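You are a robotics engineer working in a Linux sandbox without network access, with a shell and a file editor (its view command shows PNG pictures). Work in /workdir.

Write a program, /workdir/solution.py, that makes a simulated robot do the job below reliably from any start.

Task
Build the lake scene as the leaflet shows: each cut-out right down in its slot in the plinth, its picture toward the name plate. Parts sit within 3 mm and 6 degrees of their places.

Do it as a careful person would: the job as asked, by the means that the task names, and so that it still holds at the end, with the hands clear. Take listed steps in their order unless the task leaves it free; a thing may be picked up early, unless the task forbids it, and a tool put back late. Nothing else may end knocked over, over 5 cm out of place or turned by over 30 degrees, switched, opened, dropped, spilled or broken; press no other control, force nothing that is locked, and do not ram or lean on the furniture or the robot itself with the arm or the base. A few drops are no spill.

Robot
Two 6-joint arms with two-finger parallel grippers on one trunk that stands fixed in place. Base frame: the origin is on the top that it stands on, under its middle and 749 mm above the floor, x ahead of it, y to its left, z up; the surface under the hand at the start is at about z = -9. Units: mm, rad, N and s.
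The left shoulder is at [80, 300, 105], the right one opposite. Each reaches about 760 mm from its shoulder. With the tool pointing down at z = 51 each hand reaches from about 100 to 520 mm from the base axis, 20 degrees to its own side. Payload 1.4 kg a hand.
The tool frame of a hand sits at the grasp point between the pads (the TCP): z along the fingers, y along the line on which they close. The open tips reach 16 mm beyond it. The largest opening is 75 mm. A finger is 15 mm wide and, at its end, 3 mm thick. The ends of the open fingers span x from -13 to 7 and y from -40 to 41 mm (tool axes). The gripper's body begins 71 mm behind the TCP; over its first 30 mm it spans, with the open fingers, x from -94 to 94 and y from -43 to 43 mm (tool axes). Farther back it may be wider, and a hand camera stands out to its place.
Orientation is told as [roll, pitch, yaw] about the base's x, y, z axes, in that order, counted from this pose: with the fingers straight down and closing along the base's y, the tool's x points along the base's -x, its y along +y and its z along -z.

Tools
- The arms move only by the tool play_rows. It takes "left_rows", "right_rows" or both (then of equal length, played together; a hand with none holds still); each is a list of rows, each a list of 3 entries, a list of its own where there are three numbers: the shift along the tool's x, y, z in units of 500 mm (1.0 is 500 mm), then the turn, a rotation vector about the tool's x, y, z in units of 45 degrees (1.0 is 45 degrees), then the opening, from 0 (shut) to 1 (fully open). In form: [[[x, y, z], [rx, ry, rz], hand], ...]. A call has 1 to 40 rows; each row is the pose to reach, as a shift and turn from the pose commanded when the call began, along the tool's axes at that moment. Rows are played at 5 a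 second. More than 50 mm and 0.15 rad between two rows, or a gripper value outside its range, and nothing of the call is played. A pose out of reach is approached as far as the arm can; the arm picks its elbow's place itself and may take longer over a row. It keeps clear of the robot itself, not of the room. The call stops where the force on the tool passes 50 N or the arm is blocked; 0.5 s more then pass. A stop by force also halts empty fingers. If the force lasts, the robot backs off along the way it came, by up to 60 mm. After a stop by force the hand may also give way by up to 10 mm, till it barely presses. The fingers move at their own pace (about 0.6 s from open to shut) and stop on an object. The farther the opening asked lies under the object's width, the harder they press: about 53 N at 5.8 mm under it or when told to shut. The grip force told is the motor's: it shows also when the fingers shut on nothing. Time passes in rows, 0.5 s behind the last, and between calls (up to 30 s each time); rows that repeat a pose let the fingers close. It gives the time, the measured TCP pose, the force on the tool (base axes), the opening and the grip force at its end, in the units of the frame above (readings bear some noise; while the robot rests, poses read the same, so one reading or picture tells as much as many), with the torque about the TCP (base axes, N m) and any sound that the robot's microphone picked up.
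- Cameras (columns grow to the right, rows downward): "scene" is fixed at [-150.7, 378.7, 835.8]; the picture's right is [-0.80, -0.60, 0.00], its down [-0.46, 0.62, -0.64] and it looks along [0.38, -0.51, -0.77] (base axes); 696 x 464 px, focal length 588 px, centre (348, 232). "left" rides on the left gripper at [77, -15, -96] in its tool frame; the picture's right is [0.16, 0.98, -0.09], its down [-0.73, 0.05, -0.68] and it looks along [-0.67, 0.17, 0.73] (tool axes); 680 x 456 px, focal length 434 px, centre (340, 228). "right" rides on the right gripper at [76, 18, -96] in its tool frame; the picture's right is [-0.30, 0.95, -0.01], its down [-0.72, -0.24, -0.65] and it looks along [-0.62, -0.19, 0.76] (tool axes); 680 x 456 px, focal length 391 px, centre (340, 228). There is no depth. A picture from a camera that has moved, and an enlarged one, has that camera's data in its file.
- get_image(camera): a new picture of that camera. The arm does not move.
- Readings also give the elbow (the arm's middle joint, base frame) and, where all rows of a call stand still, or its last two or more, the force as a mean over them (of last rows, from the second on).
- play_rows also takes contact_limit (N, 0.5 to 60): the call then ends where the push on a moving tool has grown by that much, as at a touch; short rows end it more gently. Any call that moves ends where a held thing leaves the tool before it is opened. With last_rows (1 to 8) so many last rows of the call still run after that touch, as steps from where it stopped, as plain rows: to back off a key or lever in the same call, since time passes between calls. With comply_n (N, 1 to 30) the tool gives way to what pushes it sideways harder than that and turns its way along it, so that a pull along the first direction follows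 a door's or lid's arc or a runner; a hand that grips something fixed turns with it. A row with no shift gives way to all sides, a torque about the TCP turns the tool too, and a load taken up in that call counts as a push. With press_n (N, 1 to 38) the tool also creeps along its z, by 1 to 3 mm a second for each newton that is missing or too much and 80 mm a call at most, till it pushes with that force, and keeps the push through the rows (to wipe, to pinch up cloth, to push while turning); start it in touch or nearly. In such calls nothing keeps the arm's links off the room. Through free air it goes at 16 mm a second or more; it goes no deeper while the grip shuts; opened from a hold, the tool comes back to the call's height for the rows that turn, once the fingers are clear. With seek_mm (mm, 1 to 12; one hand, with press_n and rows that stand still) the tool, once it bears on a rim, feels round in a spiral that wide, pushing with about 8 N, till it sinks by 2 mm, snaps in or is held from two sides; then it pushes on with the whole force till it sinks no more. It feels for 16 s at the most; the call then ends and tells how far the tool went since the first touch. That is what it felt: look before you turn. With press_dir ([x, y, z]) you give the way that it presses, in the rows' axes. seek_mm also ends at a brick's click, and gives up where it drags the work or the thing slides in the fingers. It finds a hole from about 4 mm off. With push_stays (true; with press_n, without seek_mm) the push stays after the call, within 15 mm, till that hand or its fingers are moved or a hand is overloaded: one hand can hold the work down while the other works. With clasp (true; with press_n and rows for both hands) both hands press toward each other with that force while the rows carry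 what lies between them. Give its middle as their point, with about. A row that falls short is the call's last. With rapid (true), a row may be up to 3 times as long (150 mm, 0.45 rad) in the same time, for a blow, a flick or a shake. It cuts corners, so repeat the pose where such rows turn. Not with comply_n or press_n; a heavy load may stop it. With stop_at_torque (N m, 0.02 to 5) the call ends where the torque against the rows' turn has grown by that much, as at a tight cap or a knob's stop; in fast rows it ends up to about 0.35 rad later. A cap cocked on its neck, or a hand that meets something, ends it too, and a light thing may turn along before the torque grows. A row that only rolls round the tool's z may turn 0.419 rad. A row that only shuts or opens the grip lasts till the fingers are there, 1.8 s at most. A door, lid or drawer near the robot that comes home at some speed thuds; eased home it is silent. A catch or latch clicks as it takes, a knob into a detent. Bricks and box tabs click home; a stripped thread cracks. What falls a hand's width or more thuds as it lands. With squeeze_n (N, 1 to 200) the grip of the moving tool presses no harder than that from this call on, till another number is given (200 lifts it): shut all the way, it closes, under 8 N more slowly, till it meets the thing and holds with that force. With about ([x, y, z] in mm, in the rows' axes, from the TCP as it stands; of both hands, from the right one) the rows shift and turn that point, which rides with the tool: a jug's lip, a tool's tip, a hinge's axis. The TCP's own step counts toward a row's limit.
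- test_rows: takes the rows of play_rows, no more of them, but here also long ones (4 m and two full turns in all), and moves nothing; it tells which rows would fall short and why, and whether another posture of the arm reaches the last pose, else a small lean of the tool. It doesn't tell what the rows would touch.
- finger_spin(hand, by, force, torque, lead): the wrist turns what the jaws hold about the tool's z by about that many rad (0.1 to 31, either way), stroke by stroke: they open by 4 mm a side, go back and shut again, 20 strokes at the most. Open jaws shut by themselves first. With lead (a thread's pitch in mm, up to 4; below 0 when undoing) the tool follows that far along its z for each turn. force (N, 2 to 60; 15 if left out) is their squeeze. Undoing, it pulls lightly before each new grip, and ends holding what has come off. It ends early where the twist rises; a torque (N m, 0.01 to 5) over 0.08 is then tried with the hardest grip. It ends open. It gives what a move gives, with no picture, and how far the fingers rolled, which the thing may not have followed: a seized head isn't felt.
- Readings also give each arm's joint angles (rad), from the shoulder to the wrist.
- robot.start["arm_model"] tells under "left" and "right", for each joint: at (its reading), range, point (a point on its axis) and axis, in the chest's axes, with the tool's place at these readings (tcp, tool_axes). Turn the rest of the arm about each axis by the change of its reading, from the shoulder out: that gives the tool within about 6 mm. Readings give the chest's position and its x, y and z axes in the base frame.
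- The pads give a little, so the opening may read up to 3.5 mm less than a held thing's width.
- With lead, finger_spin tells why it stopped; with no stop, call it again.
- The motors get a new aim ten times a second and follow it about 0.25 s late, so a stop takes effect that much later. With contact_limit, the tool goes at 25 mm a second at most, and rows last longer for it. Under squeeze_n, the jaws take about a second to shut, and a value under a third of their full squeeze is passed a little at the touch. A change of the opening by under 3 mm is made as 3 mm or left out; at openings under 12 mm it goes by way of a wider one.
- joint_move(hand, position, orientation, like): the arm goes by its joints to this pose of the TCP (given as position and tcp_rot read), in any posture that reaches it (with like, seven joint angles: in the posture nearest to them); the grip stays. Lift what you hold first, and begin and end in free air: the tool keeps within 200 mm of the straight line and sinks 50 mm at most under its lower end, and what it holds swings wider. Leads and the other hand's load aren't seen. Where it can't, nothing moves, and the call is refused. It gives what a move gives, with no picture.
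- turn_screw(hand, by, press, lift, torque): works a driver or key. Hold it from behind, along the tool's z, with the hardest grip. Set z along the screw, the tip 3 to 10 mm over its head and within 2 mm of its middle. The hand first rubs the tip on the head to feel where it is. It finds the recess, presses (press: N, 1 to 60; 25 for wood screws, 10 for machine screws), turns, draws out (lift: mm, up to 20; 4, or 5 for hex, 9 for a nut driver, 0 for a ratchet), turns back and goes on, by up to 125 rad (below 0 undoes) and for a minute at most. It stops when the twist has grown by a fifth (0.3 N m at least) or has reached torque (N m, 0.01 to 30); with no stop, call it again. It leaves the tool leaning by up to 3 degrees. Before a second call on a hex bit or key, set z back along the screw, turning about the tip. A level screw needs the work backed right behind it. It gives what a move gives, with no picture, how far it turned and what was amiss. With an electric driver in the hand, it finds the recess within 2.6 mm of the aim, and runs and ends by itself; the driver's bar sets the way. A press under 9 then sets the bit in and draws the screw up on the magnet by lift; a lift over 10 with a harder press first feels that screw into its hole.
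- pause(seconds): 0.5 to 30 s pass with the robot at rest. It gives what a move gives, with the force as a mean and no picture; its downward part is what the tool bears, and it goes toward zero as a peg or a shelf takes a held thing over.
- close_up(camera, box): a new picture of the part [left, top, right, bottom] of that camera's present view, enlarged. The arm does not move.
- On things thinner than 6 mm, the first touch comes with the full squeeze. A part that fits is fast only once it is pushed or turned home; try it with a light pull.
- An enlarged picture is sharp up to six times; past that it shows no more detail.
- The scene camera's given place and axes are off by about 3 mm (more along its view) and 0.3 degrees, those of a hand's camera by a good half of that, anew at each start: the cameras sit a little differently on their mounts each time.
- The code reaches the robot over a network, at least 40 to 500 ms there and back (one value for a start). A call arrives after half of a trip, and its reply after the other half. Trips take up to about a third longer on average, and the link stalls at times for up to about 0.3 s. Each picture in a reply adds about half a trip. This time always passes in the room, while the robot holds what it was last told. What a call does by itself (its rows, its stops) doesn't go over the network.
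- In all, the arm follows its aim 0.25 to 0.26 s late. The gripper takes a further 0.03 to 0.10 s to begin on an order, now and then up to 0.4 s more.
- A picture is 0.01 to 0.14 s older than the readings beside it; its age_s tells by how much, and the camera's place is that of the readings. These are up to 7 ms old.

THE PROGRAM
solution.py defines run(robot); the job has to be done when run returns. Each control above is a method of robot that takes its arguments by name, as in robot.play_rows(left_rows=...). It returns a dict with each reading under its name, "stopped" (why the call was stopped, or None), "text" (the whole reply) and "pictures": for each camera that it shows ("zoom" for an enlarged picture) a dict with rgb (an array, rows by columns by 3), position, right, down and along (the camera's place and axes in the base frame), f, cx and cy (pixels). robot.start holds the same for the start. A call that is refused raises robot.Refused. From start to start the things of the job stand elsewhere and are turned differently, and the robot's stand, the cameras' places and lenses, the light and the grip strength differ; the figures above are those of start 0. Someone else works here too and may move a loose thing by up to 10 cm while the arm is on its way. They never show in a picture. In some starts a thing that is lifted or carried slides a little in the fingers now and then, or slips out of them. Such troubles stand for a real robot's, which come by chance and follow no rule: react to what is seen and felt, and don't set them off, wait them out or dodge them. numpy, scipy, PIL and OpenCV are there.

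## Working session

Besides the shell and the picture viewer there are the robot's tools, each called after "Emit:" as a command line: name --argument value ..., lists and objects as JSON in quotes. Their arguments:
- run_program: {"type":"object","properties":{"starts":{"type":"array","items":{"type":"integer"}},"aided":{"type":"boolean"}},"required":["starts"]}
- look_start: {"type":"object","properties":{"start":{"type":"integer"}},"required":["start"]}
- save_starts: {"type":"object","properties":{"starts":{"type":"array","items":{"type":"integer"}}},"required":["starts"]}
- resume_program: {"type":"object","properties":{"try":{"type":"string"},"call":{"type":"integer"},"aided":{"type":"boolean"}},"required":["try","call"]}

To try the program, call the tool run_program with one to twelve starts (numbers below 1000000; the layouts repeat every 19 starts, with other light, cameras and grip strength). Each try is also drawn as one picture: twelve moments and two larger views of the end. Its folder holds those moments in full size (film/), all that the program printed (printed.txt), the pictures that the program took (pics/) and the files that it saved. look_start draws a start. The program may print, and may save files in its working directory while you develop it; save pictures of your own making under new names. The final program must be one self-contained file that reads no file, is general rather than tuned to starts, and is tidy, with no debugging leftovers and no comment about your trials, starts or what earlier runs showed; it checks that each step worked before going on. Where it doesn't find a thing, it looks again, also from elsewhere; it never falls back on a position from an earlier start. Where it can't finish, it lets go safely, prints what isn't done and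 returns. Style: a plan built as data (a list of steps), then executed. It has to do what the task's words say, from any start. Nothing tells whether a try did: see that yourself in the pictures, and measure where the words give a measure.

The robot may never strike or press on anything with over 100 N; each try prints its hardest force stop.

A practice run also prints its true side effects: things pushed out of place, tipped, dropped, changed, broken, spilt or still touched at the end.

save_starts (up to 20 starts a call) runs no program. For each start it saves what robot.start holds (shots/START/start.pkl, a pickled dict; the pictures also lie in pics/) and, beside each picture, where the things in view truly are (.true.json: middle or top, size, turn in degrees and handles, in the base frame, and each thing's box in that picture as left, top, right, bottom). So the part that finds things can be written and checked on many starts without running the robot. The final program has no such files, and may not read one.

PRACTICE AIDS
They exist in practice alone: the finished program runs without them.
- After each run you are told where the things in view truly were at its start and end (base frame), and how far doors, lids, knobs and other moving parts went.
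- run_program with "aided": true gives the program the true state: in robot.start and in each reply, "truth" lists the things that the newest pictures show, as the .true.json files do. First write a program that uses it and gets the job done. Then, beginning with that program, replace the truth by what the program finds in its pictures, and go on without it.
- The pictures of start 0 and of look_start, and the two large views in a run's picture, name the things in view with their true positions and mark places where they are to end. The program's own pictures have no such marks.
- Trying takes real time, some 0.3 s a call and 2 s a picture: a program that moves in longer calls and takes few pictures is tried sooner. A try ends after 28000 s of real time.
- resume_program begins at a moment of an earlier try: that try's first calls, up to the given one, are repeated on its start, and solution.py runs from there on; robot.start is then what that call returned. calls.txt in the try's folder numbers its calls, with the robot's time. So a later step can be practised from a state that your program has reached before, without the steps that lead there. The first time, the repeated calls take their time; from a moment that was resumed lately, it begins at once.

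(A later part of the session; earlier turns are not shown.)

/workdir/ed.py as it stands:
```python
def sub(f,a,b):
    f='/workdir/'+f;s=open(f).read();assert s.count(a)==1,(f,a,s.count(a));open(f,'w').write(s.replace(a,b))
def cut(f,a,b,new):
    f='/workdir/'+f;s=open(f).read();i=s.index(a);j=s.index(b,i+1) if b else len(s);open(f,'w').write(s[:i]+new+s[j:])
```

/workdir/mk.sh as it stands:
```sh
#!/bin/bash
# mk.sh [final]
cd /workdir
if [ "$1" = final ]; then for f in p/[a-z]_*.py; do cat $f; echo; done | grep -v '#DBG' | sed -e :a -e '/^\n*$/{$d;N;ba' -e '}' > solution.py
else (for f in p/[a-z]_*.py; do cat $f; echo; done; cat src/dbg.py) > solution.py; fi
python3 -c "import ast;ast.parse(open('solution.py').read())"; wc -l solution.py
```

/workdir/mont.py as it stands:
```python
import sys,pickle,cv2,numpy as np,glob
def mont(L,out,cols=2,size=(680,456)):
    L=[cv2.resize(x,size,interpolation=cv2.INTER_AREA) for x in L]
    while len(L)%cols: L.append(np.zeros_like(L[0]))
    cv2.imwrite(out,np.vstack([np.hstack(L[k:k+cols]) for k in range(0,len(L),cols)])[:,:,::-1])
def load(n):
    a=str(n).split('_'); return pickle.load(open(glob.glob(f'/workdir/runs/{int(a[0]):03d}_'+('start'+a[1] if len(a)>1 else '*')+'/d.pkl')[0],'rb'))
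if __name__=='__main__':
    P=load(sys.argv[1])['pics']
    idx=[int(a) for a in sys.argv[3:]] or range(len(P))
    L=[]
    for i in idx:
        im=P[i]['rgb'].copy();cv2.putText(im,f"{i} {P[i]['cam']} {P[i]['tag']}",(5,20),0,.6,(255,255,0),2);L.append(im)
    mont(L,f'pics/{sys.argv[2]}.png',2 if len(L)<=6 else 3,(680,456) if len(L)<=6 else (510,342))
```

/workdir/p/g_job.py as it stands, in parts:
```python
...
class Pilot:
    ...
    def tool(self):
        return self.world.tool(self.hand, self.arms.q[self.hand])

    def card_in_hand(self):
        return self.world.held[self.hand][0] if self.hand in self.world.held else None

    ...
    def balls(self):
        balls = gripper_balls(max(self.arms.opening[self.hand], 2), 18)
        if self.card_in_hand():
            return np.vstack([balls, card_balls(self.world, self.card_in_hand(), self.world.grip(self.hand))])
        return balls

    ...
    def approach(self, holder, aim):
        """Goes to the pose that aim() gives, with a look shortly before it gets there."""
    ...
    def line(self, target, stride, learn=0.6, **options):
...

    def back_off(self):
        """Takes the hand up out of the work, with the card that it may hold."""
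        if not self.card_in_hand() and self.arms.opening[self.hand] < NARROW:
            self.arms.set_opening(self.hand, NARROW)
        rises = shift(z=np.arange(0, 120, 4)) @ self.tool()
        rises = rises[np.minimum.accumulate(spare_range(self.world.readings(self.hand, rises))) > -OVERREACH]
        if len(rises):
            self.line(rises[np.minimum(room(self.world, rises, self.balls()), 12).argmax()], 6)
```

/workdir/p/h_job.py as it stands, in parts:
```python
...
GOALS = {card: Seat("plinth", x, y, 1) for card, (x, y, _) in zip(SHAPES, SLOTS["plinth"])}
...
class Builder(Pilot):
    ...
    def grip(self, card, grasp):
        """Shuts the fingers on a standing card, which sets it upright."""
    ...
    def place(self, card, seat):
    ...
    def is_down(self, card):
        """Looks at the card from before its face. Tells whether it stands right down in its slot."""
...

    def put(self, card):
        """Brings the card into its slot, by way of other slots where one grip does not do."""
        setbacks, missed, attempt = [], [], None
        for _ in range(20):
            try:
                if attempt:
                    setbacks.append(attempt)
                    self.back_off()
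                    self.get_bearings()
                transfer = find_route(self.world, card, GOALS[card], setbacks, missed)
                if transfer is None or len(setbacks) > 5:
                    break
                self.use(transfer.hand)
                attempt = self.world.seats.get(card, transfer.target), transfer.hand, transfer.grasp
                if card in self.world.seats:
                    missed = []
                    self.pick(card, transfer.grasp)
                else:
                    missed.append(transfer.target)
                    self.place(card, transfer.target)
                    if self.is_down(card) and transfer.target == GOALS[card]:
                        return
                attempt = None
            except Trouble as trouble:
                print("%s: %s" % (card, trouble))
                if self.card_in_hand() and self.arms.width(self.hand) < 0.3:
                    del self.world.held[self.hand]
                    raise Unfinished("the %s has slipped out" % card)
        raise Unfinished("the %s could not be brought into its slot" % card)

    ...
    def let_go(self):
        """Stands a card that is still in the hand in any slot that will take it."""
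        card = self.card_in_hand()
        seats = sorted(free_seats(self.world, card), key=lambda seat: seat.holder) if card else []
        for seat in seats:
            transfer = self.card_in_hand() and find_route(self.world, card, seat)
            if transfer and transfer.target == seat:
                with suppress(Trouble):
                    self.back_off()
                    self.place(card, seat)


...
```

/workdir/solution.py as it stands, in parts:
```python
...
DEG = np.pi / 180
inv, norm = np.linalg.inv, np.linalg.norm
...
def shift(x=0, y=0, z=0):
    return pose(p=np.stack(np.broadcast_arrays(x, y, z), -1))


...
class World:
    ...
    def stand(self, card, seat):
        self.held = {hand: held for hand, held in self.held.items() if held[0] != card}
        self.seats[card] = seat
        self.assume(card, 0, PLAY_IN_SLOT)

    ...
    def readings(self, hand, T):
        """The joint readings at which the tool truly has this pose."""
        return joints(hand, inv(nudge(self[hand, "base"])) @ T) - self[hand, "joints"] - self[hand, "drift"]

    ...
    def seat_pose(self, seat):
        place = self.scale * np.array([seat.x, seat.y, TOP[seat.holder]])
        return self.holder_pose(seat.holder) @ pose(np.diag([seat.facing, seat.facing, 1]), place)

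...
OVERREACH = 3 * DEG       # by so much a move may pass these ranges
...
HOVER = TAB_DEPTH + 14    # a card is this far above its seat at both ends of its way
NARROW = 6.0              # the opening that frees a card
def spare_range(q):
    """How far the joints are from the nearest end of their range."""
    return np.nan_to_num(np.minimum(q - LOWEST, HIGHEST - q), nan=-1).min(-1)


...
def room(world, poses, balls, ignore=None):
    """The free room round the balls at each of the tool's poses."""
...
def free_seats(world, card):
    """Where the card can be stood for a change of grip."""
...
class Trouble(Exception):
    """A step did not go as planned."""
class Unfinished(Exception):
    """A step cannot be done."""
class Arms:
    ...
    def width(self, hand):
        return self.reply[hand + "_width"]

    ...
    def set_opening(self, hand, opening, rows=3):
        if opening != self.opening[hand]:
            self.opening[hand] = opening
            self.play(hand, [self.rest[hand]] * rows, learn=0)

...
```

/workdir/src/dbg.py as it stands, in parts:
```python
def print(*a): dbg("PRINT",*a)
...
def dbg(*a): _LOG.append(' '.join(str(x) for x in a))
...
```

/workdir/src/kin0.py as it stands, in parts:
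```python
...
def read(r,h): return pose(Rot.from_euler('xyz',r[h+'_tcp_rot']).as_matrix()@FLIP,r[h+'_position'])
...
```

View /workdir/pics/m1.png

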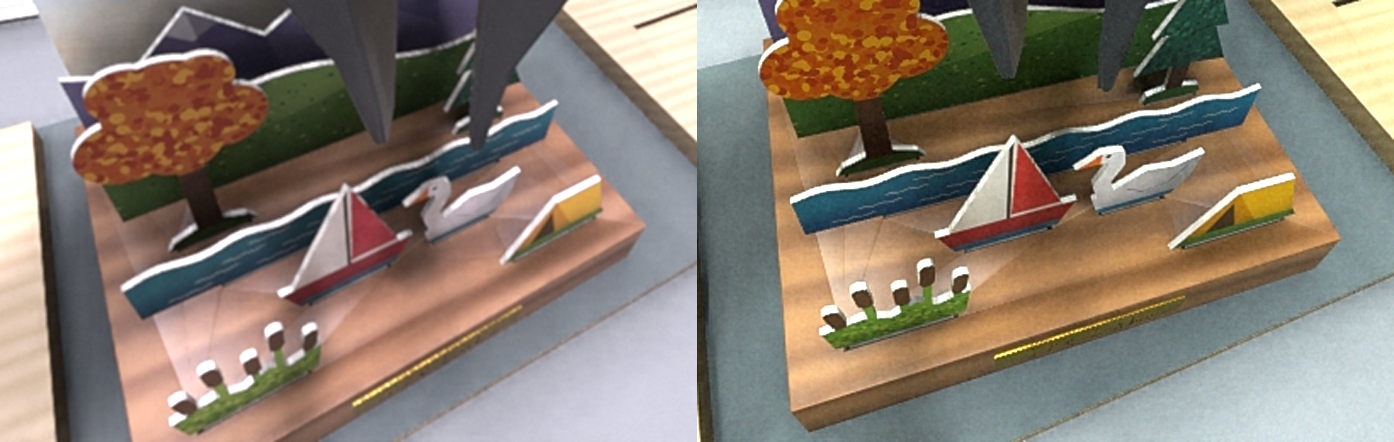

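```bash
cd /workdir && cat src/dbg.py; cat dev.py; grep -n "pick lake" runs/020_start52/log.txt; awk '/== pick lake/{f=1} f{print; n++} n>32{exit}' runs/020_start52/log.txt | cut -c1-230
```

```text
def print(*a): dbg("PRINT",*a)
import pickle as _pk, traceback as _tb, time as _tm
np.set_printoptions(precision=1,suppress=True,linewidth=220)
_LOG=[];_LOOKS=[];_S=dict(n=0,truth={},B=None,seat=None,pic=None)
def dbg(*a): _LOG.append(' '.join(str(x) for x in a))
_U=np.array([1,1,1,DEG,DEG,DEG])
def _o(T): return offset(T)/_U
class _Proxy:
    def __init__(s,r): s.r=r;s.start=r.start;s.Refused=r.Refused
    def __getattr__(s,k):
        def f(**a):
            _S['n']+=1;r=getattr(s.r,k)(**a)
            if k=='get_image':
                _S['pic']=r['pictures'][a['camera']];_S['truth']={}
                for t in r.get('truth') or []:
                    n=t['name'];_S['truth']['plinth' if 'plinth' in n else 'board' if 'board' in n else n.split()[0] if 'cut-out' in n else n]=t
            return r
        return f
def _at(h):
    B=_S['B'];w=B.world
    if h in w.held and _S['seat'] and h==B.hand:
        e=_o(inv(w.seat_pose(_S['seat']))@B.tool()@w.grip(h))
        if norm(e[:3])<40: return f' at {e}'
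    return ''
_play=Arms.play
def _p(A,h,path,learn=1.0,**opt):
    try: _play(A,h,path,learn,**opt)
    finally: _p2(A,h,path,opt)
def _p2(A,h,path,opt):
    r=A.reply;T=forward(h,path[-1]);M=forward(h,A.q[h])
    snd=[l for l in r['text'].split('\n') if 'sound' in l.lower() or 'heard' in l.lower()]
    dbg(f"  c{_S['n']} {h[0]} n{len(path)} t{r['t']:.0f}",_at(h) or f'lag {_o(inv(T)@M)[:3]}','F',np.round(r[h+'_wrist_force']),'w',r[h+'_width'],opt or '',('STOP '+r['stopped']) if r['stopped'] else '',*snd)
Arms.play=_p
def _ws(w):
    d=dict(w.copy().__dict__);d['seats']={c:(s.holder,s.x,s.y,s.facing) for c,s in w.seats.items()};return d
def _terr(w,c,T):
    t=_S['truth'].get(c)
    if not t: return ''
    o=SHAPES[c].outline;m=(o.max(0)+o.min(0))/2*w.scale
    d=[np.r_[w[k][:2],w['table']+w.scale*TOP[k]]-(p['centre'][:2]+p['foot_top_z'][1:]) for k,p in _S['truth'].items() if k in BLOCKS]
    if not d: return ''
    return f" true{apply(inv(T),np.array([t['centre']],float)+np.mean(d,0))[0]-(m[0],0,m[1])}t{t['tilt']}/{np.arccos(min(T[2,2],1))/DEG:.0f}"
_line=Pilot.line
def _ln(B,t,stride,*a,**k):
    if stride==2: dbg('TAP')
    return _line(B,t,stride,*a,**k)
Pilot.line=_ln
_look=Builder.look
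def _l(B,*a,**k):
    _S['B']=B;before=B.world.copy();h=B.hand;ok=None
    try: ok=_look(B,*a,**k);return ok
    finally:
        w=B.world;pic=dict(_S['pic']);pic['rgb']=cv2.imencode('.jpg',pic['rgb'],[1,93,cv2.IMWRITE_JPEG_SAMPLING_FACTOR,cv2.IMWRITE_JPEG_SAMPLING_FACTOR_444])[1]
        s=' '.join(f'{k[:4]}:{a/b:.2f}/{b:.0f}' for k,(a,b) in sorted(B.reading.support.items()) if b>8 and (k in BLOCKS or k==_S.get('card') or a<.55*b)) if B.reading else ''
        if h in w.held:
            c=w.held[h][0];s+=f' | grip {w[c]/_U}'+_terr(w,c,B.tool()@w.grip(h))
        elif _S.get('card') in w.seats:
            c=_S['card'];s+=f' lean {w[c][3]/DEG:.1f}/{_S["truth"].get(c,{}).get("tilt")}'
        for k in BLOCKS:
            d=(w[k]-before[k])/[1,1,DEG]
            if abs(d).max()>.6: s+=f' d{k[0].upper()} {d}'
            t=_S['truth'].get(k)
            if t and k in w.holders and norm(w[k][:2]-t['centre'][:2])>25: s+=f' WRONG {k} {w[k][:2]-t["centre"][:2]}'
        dbg(f" L{len(_LOOKS)} c{_S['n']}",s,'' if ok or not w.holders else 'LOST '+a[0])
        _LOOKS.append(dict(args=(h,pic,B.arms.mount[h],B.arms.width(h),B.arms.mount_error[h]),before=_ws(before),after=_ws(w),truth=_S['truth']))
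Builder.look=_l
def _wrap(name):
    f=getattr(Builder,name)
    def g(B,*a):
        _S['B']=B;x=''
        if name=='pick':
            _S['card']=a[0];_S['seat']=B.world.seats.get(a[0]);x=f"{_S['seat']} pad{apply(a[1],PAD[None])[0][::2]} lean{np.arcsin(a[1][2,0])/DEG:.0f}"
        if name=='balance': _S['card']=a[0]
        if name=='place': _S['seat']=a[1];x=a[1]
        if name!='is_down': dbg('==',name,*a[:1],B.hand,x)
        try: r=f(B,*a)
        except Trouble as e: dbg('TROUBLE',name,e);raise
        if name=='is_down':
            w=B.world;c=a[0];x=_terr(w,c,w.seat_pose(w.seats[c]))
            dbg('== seen',c,r,w[c]/_U,x)
        return r
    setattr(Builder,name,g)
for _n in('pick','place','is_down','straighten','balance','let_go','release','raise_hands','find_plinth','get_bearings','back_off','read_racks'): _wrap(_n)
_me=View.mount_error
def _m(v):
    r=_me(v);dbg('MOUNT',v.hand,*r);return r
View.mount_error=_m
_run=run
def run(robot):
    t=_tm.process_time()
    try: _run(_Proxy(robot))
    except Exception: dbg(_tb.format_exc());print(_tb.format_exc()[-90:])
    dbg('cpu',_tm.process_time()-t)
    open('log.txt','w').write('\n'.join(_LOG)+'\n');_pk.dump(_LOOKS,open('looks.pkl','wb'))
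import glob,pickle,time,sys
_src=''.join(open(f).read()+'\n' for f in sorted(glob.glob('/workdir/p/[a-z]_*.py')))
open('/workdir/_all.py','w').write(_src)
import importlib; import _all; from _all import *
from mont import mont,load
np.set_printoptions(precision=2,suppress=True,linewidth=200)
def tdict(truth):
    o={}
    for t in truth:
        n=t['name']
        k='plinth' if 'plinth' in n else 'board' if 'board' in n else n.split()[0] if 'cut-out' in n else n
        o[k]=t
    return o
_T={}
def start_truth(i):
    import json
    o={}
    for f in glob.glob(f'/workdir/shots/{i}/pics/*.true.json'): o.update(tdict(json.load(open(f))['things']))
    return o
def from_truth(tr):
    w=World();b=tr['board'];s=b['size'][0]/670
    w.assume('scale',[s],[.001]);w.assume('table',[b['foot_top_z'][0]],[.3])
    for h in('board','plinth'): w.assume(h,tr[h]['centre'][:2]+[tr[h]['yaw']*DEG],[.4,.4,.4*DEG]);w.holders.append(h)
    for c in SHAPES:
        if c not in tr: continue
        best=None
        for h in SLOTS:
            p=apply(inv(w.holder_pose(h)),np.array([tr[c]['centre']],float))[0]/s
            for x,y,t in SLOTS[h]:
                d=np.hypot(p[0]-x,p[1]-y)
                if best is None or d<best[0]: best=(d,Seat(h,x,y,1 if np.cos(tr[c]['yaw']*DEG-w[h][2])>0 else -1))
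        w.seats[c]=best[1]
    dflt=dict(sky=(0,1),lake=(3,-1),maple=(4,1),pine=(5,-1),boat=(6,-1),swan=(7,1),reed=(8,-1),tent=(9,-1))
    for c,(k,f) in dflt.items(): w.seats.setdefault(c,Seat('board',*SLOTS['board'][k][:2],f))
    for a,b in(('hill','mountain'),('mountain','hill')):
        if a not in w.seats:
            o=w.seats.get(b,Seat('board',235,24,-1)); w.seats[a]=Seat('board',*SLOTS['board'][2 if o.x>0 else 1][:2],o.facing)
    return w
def overlay(w,v,k=1,txt=''):
    im=cv2.resize(v.rgb,None,fx=k,fy=k,interpolation=cv2.INTER_CUBIC)
    cs,_=cv2.findContours(cv2.resize(v.clear,None,fx=k,fy=k),cv2.RETR_LIST,cv2.CHAIN_APPROX_SIMPLE);cv2.drawContours(im,cs,-1,(80,80,255),1)
    if w.holders:
        names,_,at,ac,*sg,wt=w.expected_edges(v)
        if len(at):
            near=closeness(np.zeros(len(at)),*v.edges_near(at,ac,*sg,4),1.2).max(1)
            for p,n,g in zip((at+.5)*k-.5,ac,near):
                t=n[::-1]*(1,-1)*1.5*k
                cv2.line(im,tuple(np.round((p-t)*16).astype(int)),tuple(np.round((p+t)*16).astype(int)),(0,255,0) if g>.3 else (255,0,0),1,cv2.LINE_AA,4)
    cv2.putText(im,txt,(5,im.shape[0]-10),0,.6*k,(255,255,0),2)
    return im
def sup(w,v): return ' '.join(f'{k}:{a/b:.2f}/{b:.0f}' for k,(a,b) in sorted(w.support(v).items()))
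def view_of(p):
    h=p['cam'];m=p['mount'] if 'mount' in p else inv(read_pose(p['state'],h))@camera_pose(p)
    return View(h,p,m,p['state'][h+'_width'])
for _n in('dbg','dbg_play','dbg_look'): setattr(_all,_n,lambda *a:None)
def rundir(n):
    a=str(n).split('_'); return glob.glob(f'/workdir/runs/{int(a[0]):03d}_'+('start'+a[1] if len(a)>1 else '*'))[0]
def looks(n): return pickle.load(open(rundir(n)+'/looks.pkl','rb'))
def mkworld(d):
    w=World();w.__dict__.update({k:v.copy() for k,v in d.items()});w.seats={c:Seat(*s) for c,s in d['seats'].items()};return w
def mkview(l):
    h,pic,*a=l['args'];pic=dict(pic);pic['rgb']=cv2.imdecode(pic['rgb'],1);return View(h,pic,*a)
202:== pick lake left Seat(holder='board', x=-235, y=-24, facing=-1) pad[-7.5 15.5] lean-8
== pick lake left Seat(holder='board', x=-235, y=-24, facing=-1) pad[-7.5 15.5] lean-8
  c171 l n11 t272 lag [-0.8  1.6 -2.2] F [ 2. -2.  1.] w 18.5  
 L53 c172 boar:0.81/174 lake:0.80/56 
  c173 l n5 t274 lag [0.6 0.3 0.6] F [ 2. -2.  1.] w 18.5  
 L54 c174 boar:0.80/128 lake:0.80/63 
  c175 l n1 t275 lag [-0.2 -0.1  0.6] F [ 2. -1.  0.] w 18.5  
  c176 l n6 t277 lag [ 1.1 -1.3  1.4] F [ 2. -0.  2.] w 18.5 {'contact_limit': 25} 
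 L55 c177 boar:0.83/117 lake:0.68/65 
  c178 l n1 t278 lag [ 0.5 -0.8  1.2] F [ 4. -1.  1.] w 18.5  
  c179 l n1 t279 lag [ 0.1 -0.2  0.8] F [ 1.  0. -1.] w 18.5  
  c180 l n3 t281 lag [-0.4 -0.1  0.2] F [ 2. -1. -0.] w 1.0  
 L56 c181 boar:0.91/111 lake:0.99/20 
  c182 l n7 t283  at [ 1.   1.2 24.7 -0.   0.3  0.1] F [ 1.  0. -1.] w 1.0  
 L57 c183 boar:0.84/121 lake:0.95/34 | grip [ 0. -0. -0. -0.  0.  0.] true[-0.7 -1.7 -0.4]t0/0 
== place lake left Seat(holder='plinth', x=0, y=-21, facing=1)
  c184 l n15 t286 lag [-39.2 111.3  21.3] F [-2.  2. -1.] w 0.0  STOP stopped in row 8 (left hand): the held thing left the tool; the commanded pose is now the measured one
TROUBLE place stopped in row 8 (left hand): the held thing left the tool; the commanded pose is now the measured one
PRINT lake: stopped in row 8 (left hand): the held thing left the tool; the commanded pose is now the measured one
Traceback (most recent call last):
  File "solution.py", line 1320, in put
    self.place(card, transfer.target)
    ~~~~~~~~~~^^^^^^^^^^^^^^^^^^^^^^^
  File "solution.py", line 1433, in g
    try: r=f(B,*a)
           ~^^^^^^
  File "solution.py", line 1270, in place
    self.approach(seat.holder, lambda: aim(HOVER))
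    ~~~~~~~~~~~~~^^^^^^^^^^^^^^^^^^^^^^^^^^^^^^^^^
  File "solution.py", line 1065, in approach
    self.travel(path[:far[-1] + 1])
    ~~~~~~~~~~~^^^^^^^^^^^^^^^^^^^^
  File "solution.py", line 1056, in travel
    self.arms.follow(self.hand, path)
```

```bash
cd /workdir && cat slips.py; for r in 19 20 21 22; do python3 slips.py $r 2>&1 | cut -c1-400 | tail -12; done
```

```text
import sys,glob,re,numpy as np
for d in sorted(glob.glob(f'/workdir/runs/{int(sys.argv[1]):03d}_*')):
    n=0;card=None;seen=set()
    for l in open(d+'/log.txt'):
        if l.startswith('== pick'): card=l.split()[2]
        m=re.search(r'grip \[(.*?)\] true\[(.*?)\]t(\d+)/(\d+)',l)
        if m:
            n+=1;e=np.array(m[2].split(),float);g=np.array(m[1].split(),float)
            if (abs(e).max()>2.3 or abs(int(m[3])-int(m[4]))>1 or abs(g).max()>1.5) and card not in seen: seen.add(card);print(d[-8:],card,re.sub(' +',' ',l.strip())[:170])
9_start0 sky L12 c38 boar:0.76/89 plin:0.90/247 sky:0.91/47 | grip [ 0.1 -0. 0. -0. -0. 0. ] true[-1.7 3.7 -1. ]t0/0
9_start0 maple L39 c120 boar:0.82/154 mapl:0.70/63 | grip [ 2.7 0. 1.9 -0. -1.6 0. ] true[-1.6 -0.4 -2. ]t0/2
9_start0 pine L50 c151 boar:0.88/155 pine:0.65/63 plin:0.90/47 reed:0.52/49 | grip [-0.2 -0.1 0. -0. 0. -0. ] true[ 0.5 1.1 -0.4]t2/0
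9_start0 reed L84 c257 boar:0.83/103 reed:0.74/14 | grip [-0. -0. -0. 0. -0. -0.] true[ 0.3 -3.7 -0.8]t0/1 dB [ 0.3 -0.8 -0.2]
9_start1 sky L12 c41 boar:0.86/110 plin:0.92/187 sky:0.76/56 | grip [ 0.1 -0. 0. -0. -0. 0. ] true[ 0.2 -3.4 -0.2]t0/0
9_start1 mountain L21 c68 boar:0.93/128 moun:0.96/57 | grip [ 0.1 0. 0. -0. -0. 0. ] true[0.2 3.5 1. ]t0/0
9_start1 hill L33 c106 boar:0.88/52 hill:0.84/37 plin:0.77/164 | grip [-4.2 -0. 9.4 0. 2. 0. ] true[ 3.9 1.7 -9.4]t0/2
_start13 hill L31 c99 boar:0.82/103 hill:0.76/50 moun:0.44/48 plin:0.83/97 | grip [-0. -0.1 -0.1 -0. 0. -0. ] true[2.4 0.3 0.4]t10/10
_start13 lake L66 c301 boar:0.88/162 lake:0.69/43 plin:0.86/61 | grip [ 0.2 -0. -0.1 0. -0. -0. ] true[-1.6 -0.7 0.3]t2/0
9_start2 maple L39 c126 boar:0.93/119 mapl:0.77/53 | grip [-0. 0. 0. 0. 0. -0.] true[-0.1 -2.4 0.3]t0/1
9_start2 swan L84 c276 boar:0.91/226 swan:0.57/9 | grip [ 0. -0. 0. -0. -0. 0.] true[ 1.1 -2.5 0.2]t1/0
9_start3 swan L93 c304 boar:0.92/144 swan:0.78/15 | grip [-0.1 -0. 0. -0. -0. -0. ] true[-0.7 2.4 -0.4]t1/0
_start57 sky L12 c36 boar:0.93/112 plin:0.95/216 sky:0.76/56 | grip [-0. 0.1 0. 0. 0. -0. ] true[-0.6 3. -0.6]t1/1
_start57 pine L50 c157 boar:0.95/141 pine:0.75/63 plin:0.93/64 | grip [-0. 0. -0. -0. 0. -0.] true[0.8 1.1 0.2]t2/0
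_start57 swan L77 c236 boar:0.88/13 plin:0.83/108 swan:0.83/17 | grip [-0. 0. 0. 0. 0. 0.] true[0.6 0.5 0.1]t2/0
_start57 reed L84 c258 boar:0.94/109 reed:0.80/13 | grip [-0. -0. -0. -0. 0. -0.] true[ 0.8 -3.2 0.1]t0/0 dB [ 0.3 -0.7 -0.1]
_start58 sky L12 c40 boar:0.89/88 plin:0.92/150 sky:0.84/49 | grip [-0. -0. -0. -0. 0. 0.] true[ 0.3 -2.8 0. ]t0/0
_start58 hill L30 c94 boar:0.92/115 hill:0.92/56 | grip [ 0. 0. 0. 0. 0. -0.] true[-0.3 -2.5 0.3]t0/0
_start58 pine L48 c149 boar:0.91/104 pine:0.63/51 | grip [-0. -0. -0. 0. 0. 0.] true[ 1.2 -2.8 0.3]t1/0
_start58 lake L57 c176 boar:0.92/129 lake:0.89/54 | grip [ 0. -0. -0. 0. -0. 0.] true[ 0.8 -2.9 0. ]t0/0 dB [-0.7 0.3 0. ]
_start58 swan L75 c234 boar:0.89/195 plin:0.90/11 swan:0.65/12 | grip [ 0. -0. -0. -0. -0. 0.] true[-1.6 2.8 0.7]t1/0
_start58 reed L84 c261 boar:0.94/117 reed:0.66/14 | grip [ 0. 0. -0. 0. -0. 0.] true[ 1.2 2.7 -0.2]t0/0
_start58 tent L93 c292 boar:0.91/180 tent:0.66/25 | grip [ 0. -0. -0. 0. -0. 0.] true[ 1.2 -2.5 0. ]t0/0
_start62 hill L30 c103 boar:0.90/105 hill:0.95/37 plin:0.89/55 | grip [-0. 0. -0. 0. 0. -0.] true[0.2 2.6 0.3]t1/0
_start64 hill L30 c92 boar:0.92/126 hill:0.98/46 plin:0.66/38 | grip [-0. -0.1 -0. -0. 0. -0. ] true[-0.6 2.7 0.5]t0/0
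_start64 pine L48 c149 boar:0.93/128 pine:0.58/19 | grip [ 0. 0. 0. 0. -0. 0.] true[0.5 5.3 0.5]t0/0
_start64 lake L60 c223 boar:0.92/153 lake:0.57/53 plin:0.87/29 | grip [ 2.2 -0. 5.8 0. -3.1 -0. ] true[-1.9 -0.2 -5.5]t0/3
_start65 sky L14 c43 boar:0.87/82 plin:0.74/221 sky:0.85/35 | grip [-2.3 -0. -2.8 -0. 1.3 -0. ] true[ 2. 0.3 -0.3]t1/1
_start65 swan L103 c327 boar:0.88/53 boat:0.54/43 plin:0.73/78 swan:0.59/12 | grip [ 0. -0. -0. -0. 0. 0.] true[ 2. 0.4 -2.3]t7/9
_start65 reed L112 c355 boar:0.90/115 plin:0.74/68 reed:0.59/16 | grip [ 0.1 0. -0. -0. 0. 0. ] true[ 3.3 0.6 -3.7]t5/9 dP [-0.3 0.7 0.1]
_start66 sky L12 c39 boar:0.81/60 plin:0.88/127 sky:0.80/37 | grip [-0. -0. -0. -0. 0. -0.] true[0.1 2.4 0.8]t0/0
_start67 swan L76 c245 boar:0.96/154 plin:0.89/128 swan:0.84/16 | grip [-0. -0. 0. -0. -0. -0.] true[ 0.5 -0.3 -0.1]t3/1 dP [-0.2 -0.7 -0. ]
_start68 sky L14 c43 boar:0.95/91 plin:0.83/74 sky:0.77/30 | grip [-0. -0. -0. -0. 0. -0.] true[ 2.4 -0.6 0.5]t0/0
_start69 swan L77 c239 boar:0.97/109 plin:0.69/125 swan:0.84/13 | grip [-0. -0. 0. -0. -0. -0.] true[0.4 0.4 0.3]t2/0
_start70 swan L86 c278 boar:0.93/87 plin:0.81/70 swan:0.88/16 | grip [ 0.1 -0. 0. -0. -0. 0. ] true[ 0.8 -0.1 0.3]t11/9
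_start74 swan L77 c246 boar:0.92/42 plin:0.73/84 swan:0.72/18 | grip [ 0.1 -0. 0. -0. 0. -0. ] true[ 0.9 -0.4 -0.3]t2/0
_start77 pine L48 c155 boar:0.95/96 pine:0.73/63 | grip [ 0. 0. 0. 0. -0. 0.] true[ 0.8 -3.6 0. ]t1/1
_start77 lake L57 c184 boar:0.94/129 lake:0.91/54 | grip [ 0. -0. -0. 0. -0. 0.] true[ 0.4 -2.6 0.5]t0/0
_start77 boat L66 c212 boar:0.95/171 boat:0.86/42 | grip [ 0. 0. 0. -0. -0. -0.] true[1.4 2.4 0.6]t0/0
_start77 swan L75 c242 boar:0.95/179 swan:0.64/41 | grip [ 0.1 0. 0.1 -0. -0. -0. ] true[-0.9 3. -0. ]t1/0
_start77 reed L84 c270 boar:0.96/123 reed:0.75/37 | grip [ 0. -0. -0. -0. -0. -0.] true[1. 3.3 0.1]t0/0
_start79 swan L95 c322 boar:0.86/61 plin:0.67/131 swan:0.59/20 | grip [ 0. -0. -0. -0. 0. 0.] true[ 0. -0.1 -0.8]t2/4 dB [0. 0.8 0.1]
_start80 lake L58 c183 boar:0.93/151 lake:0.83/59 plin:0.88/119 | grip [-0. 0. 0. 0. 0. -0.] true[-1.4 0.2 -1.2]t8/11
_start81 swan L85 c274 boar:0.94/200 plin:0.93/87 swan:0.86/24 | grip [ 0. -0. 0. -0. 0. -0.] true[ 1.5 -0.2 0.4]t2/0 dB [ 0. -0.6 0. ]
_start83 sky L13 c45 boar:0.93/135 plin:0.87/151 sky:0.85/45 | grip [ 0. -0.1 0. -0. -0. 0. ] true[-0.6 -0.2 -2.5]t10/10
_start83 hill L30 c99 boar:0.97/110 hill:0.91/45 plin:0.96/37 | grip [-0. 0. -0. 0. 0. -0.] true[-0.8 2.7 0.3]t0/0
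_start83 swan L76 c242 boar:0.96/135 plin:0.73/104 swan:0.77/23 | grip [ 0. -0. -0. -0. 0. 0.] true[ 1. -0.3 0.3]t2/0 dB [ 0.7 -0.4 -0. ]
_start83 reed L87 c273 boar:0.88/17 plin:0.84/54 reed:0.79/45 | grip [ 0.1 0. -3.8 -0. 0.3 0. ] true[ 1. -0.4 -0.9]t2/0
```

```bash
cd /workdir && python3 - <<'E'
import glob,re,numpy as np,collections
c=collections.Counter();e=collections.Counter()
for d in glob.glob('runs/02[012]_*')+glob.glob('runs/019_*'):
    mode=None
    for l in open(d+'/log.txt'):
        if l.startswith('=='): mode=l.split()[1]
        m=re.search(r' w (\S+)',l)
        if m and mode=='place': c[float(m[1])]+=1
        if m and mode=='read_racks': e[float(m[1])]+=1
print(sorted(c.items()));print(sorted(e.items()))
E
grep -h "^PRINT" runs/02[012]_*/log.txt | grep -v "is built" | cut -c1-110 | sort | uniq -c
```

```text
[(0.0, 1), (0.7, 1000), (0.8, 188), (0.9, 380), (1.0, 854), (1.1, 910), (1.2, 342), (1.3, 247), (1.4, 450), (1.5, 499), (1.6, 252), (1.7, 80), (1.8, 84), (6.0, 12), (6.1, 19), (6.2, 28), (6.3, 3), (6.4, 8), (6.5, 10), (6.6, 15), (6.7, 6), (6.8, 25), (6.9, 10), (7.0, 17), (7.1, 38), (7.3, 3), (7.4, 3), (7.7, 18), (7.8, 21), (7.9, 3), (8.0, 3), (8.2, 3)]
[(0.0, 211)]
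      1 PRINT Stopped, as the lake could not be brought into its slot. Not done: put lake, put boat, put swan, put ree
      1 PRINT ise Trouble("the %s has slipped out" % card)
      1 PRINT lake: stopped in row 8 (left hand): the held thing left the tool; the commanded pose is now the measured
      6 PRINT lake: the left hand rests on something
```

```bash
cd /workdir && python3 - <<'E'
from ed import *
cut('p/g_job.py','    def back_off(self):',None,'''    def plumb_line(self, rises):
        """The tool's poses straight above or below it, as far as they are within reach, and the room at each."""
        poses = shift(z=rises) @ self.tool()
        in_reach = np.minimum.accumulate(spare_range(self.world.readings(self.hand, poses))) > -OVERREACH
        poses = poses[:max(in_reach.sum(), 1)]
        return poses, room(self.world, poses, self.balls())

    def back_off(self):
        """Takes the hand up out of the work, with the card that it may hold."""
        if not self.card_in_hand() and self.arms.opening[self.hand] < NARROW:
            self.arms.set_opening(self.hand, NARROW)
        poses, free = self.plumb_line(np.arange(0, 120, 4))
        if len(poses) > 1:
            self.line(poses[np.minimum(free, 12).argmax()], 6)

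    def set_down(self):
        """Lowers the held card until it meets something, and opens the fingers."""
        poses, free = self.plumb_line(np.arange(0, -240, -2))
        with suppress(Trouble):
            self.line(poses[np.maximum(free, -1).argmin()], 7, contact_limit=15)
        self.arms.set_opening(self.hand, NARROW)
        del self.world.held[self.hand]
''')
sub('p/h_job.py','''                if self.card_in_hand() and self.arms.width(self.hand) < 0.3:
                    del self.world.held[self.hand]
                    raise Unfinished("the %s has slipped out" % card)
''','''                if self.card_in_hand() and self.arms.width(self.hand) < 0.3:
                    self.seek_fallen(card)
''')
sub('p/h_job.py','''    def put(self, card):
''','''    def seek_fallen(self, card):
        """A card has left the fingers. The work can go on if it has dropped into the slot beneath them."""
        last_pose = self.tool() @ self.world.grip(self.hand)
        self.world.stand(card, min(free_seats(self.world, card),
                                   key=lambda seat: norm(self.world.seat_pose(seat) - last_pose)))
        with suppress(Trouble):
            self.back_off()
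            if self.is_down(card):
                return
        del self.world.seats[card]
        raise Unfinished("the %s has slipped out of the fingers and stands in no slot" % card)

    def put(self, card):
''')
sub('p/h_job.py','''        """Stands a card that is still in the hand in any slot that will take it."""''','''        """Stands a card that is still in the hand in any slot that will take it, or else sets it down."""''')
sub('p/h_job.py','''                    self.back_off()
                    self.place(card, seat)
''','''                    self.back_off()
                    self.place(card, seat)
        if self.card_in_hand():
            self.set_down()
''')
E
cat > src/inj.py <<'E'
# fault injection, chosen by a counter file
import os as _os
def _ticket():
    for k in range(100):
        try: _os.mkdir(f'/tmp/inj_{_TAG}_{k}');return k
        except FileExistsError: pass
_run2=run
def _move(B,h,d):
    B.world[h][:]+=np.array(d)*(1,1,DEG);dbg('PRINT INJECT move',h,d)
def _hook(cls,name,cond,act):
    f=getattr(cls,name);st=dict(done=False)
    def g(B,*a,**k):
        if not st['done'] and cond(B,*a): st['done']=True;act(B)
        return f(B,*a,**k)
    setattr(cls,name,g)
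def _drop(B):
    dbg('PRINT INJECT drop');c=B.card_in_hand()
    B.arms.set_opening(B.hand,NARROW);B.line(shift(z=26)@B.tool(),6);B.arms.set_opening(B.hand,0);raise Trouble('left the tool')
def run(robot):
    k=_CASES[int(round(abs(robot.start['left_position'][2]*10+robot.start['right_position'][0]*10)))%len(_CASES)] if _TAG is None else _CASES[_ticket()%len(_CASES)]
    dbg('PRINT CASE',k)
    goal=lambda c:(lambda B,card,seat:card==c and seat==GOALS[c])
    if k==0: _hook(Builder,'place',goal('sky'),lambda B:_move(B,'plinth',(70,10,15)))
    if k==1: _hook(Builder,'place',goal('sky'),lambda B:_move(B,'plinth',(-21,5,3)))
    if k==2: _hook(Builder,'pick',lambda B,c,g:c=='hill',lambda B:_move(B,'plinth',(-45,15,-12)))
    if k==3: _hook(Builder,'pick',lambda B,c,g:c=='sky',lambda B:(_move(B,'board',(-40,50,0)),_move(B,'plinth',(-40,50,0))))
    if k==4: _hook(Pilot,'line',lambda B,t,s,*a:s==4 and B.card_in_hand()=='hill',_drop)
    if k==5:
        def fail(B): raise Unfinished('injected')
        _hook(Builder,'place',goal('maple'),fail)
    if k==6:
        def fail(B):
            def never(B,c,s):
                if s.holder=='board': B.approach('board',lambda:B.world.seat_pose(s)@shift(0,12,HOVER)@inv(B.world.grip(B.hand)))
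                raise Trouble('never')
            Builder.place=never;raise Unfinished('injected')
        _hook(Builder,'place',goal('maple'),fail)
    if k==7: _hook(Builder,'place',goal('hill'),lambda B:(B.line(shift(-15,0,10)@B.tool(),6),_drop(B)))
    if k==8: _hook(Builder,'read_racks',lambda B:True,lambda B:_move(B,'plinth',(60,-15,25)))
    _run2(robot)
E
./mk.sh; (echo "_TAG='a';_CASES=list(range(9))"; cat src/inj.py) >> solution.py; python3 -c "exec(open('solution.py').read())"
```

```text
1586 solution.py
```

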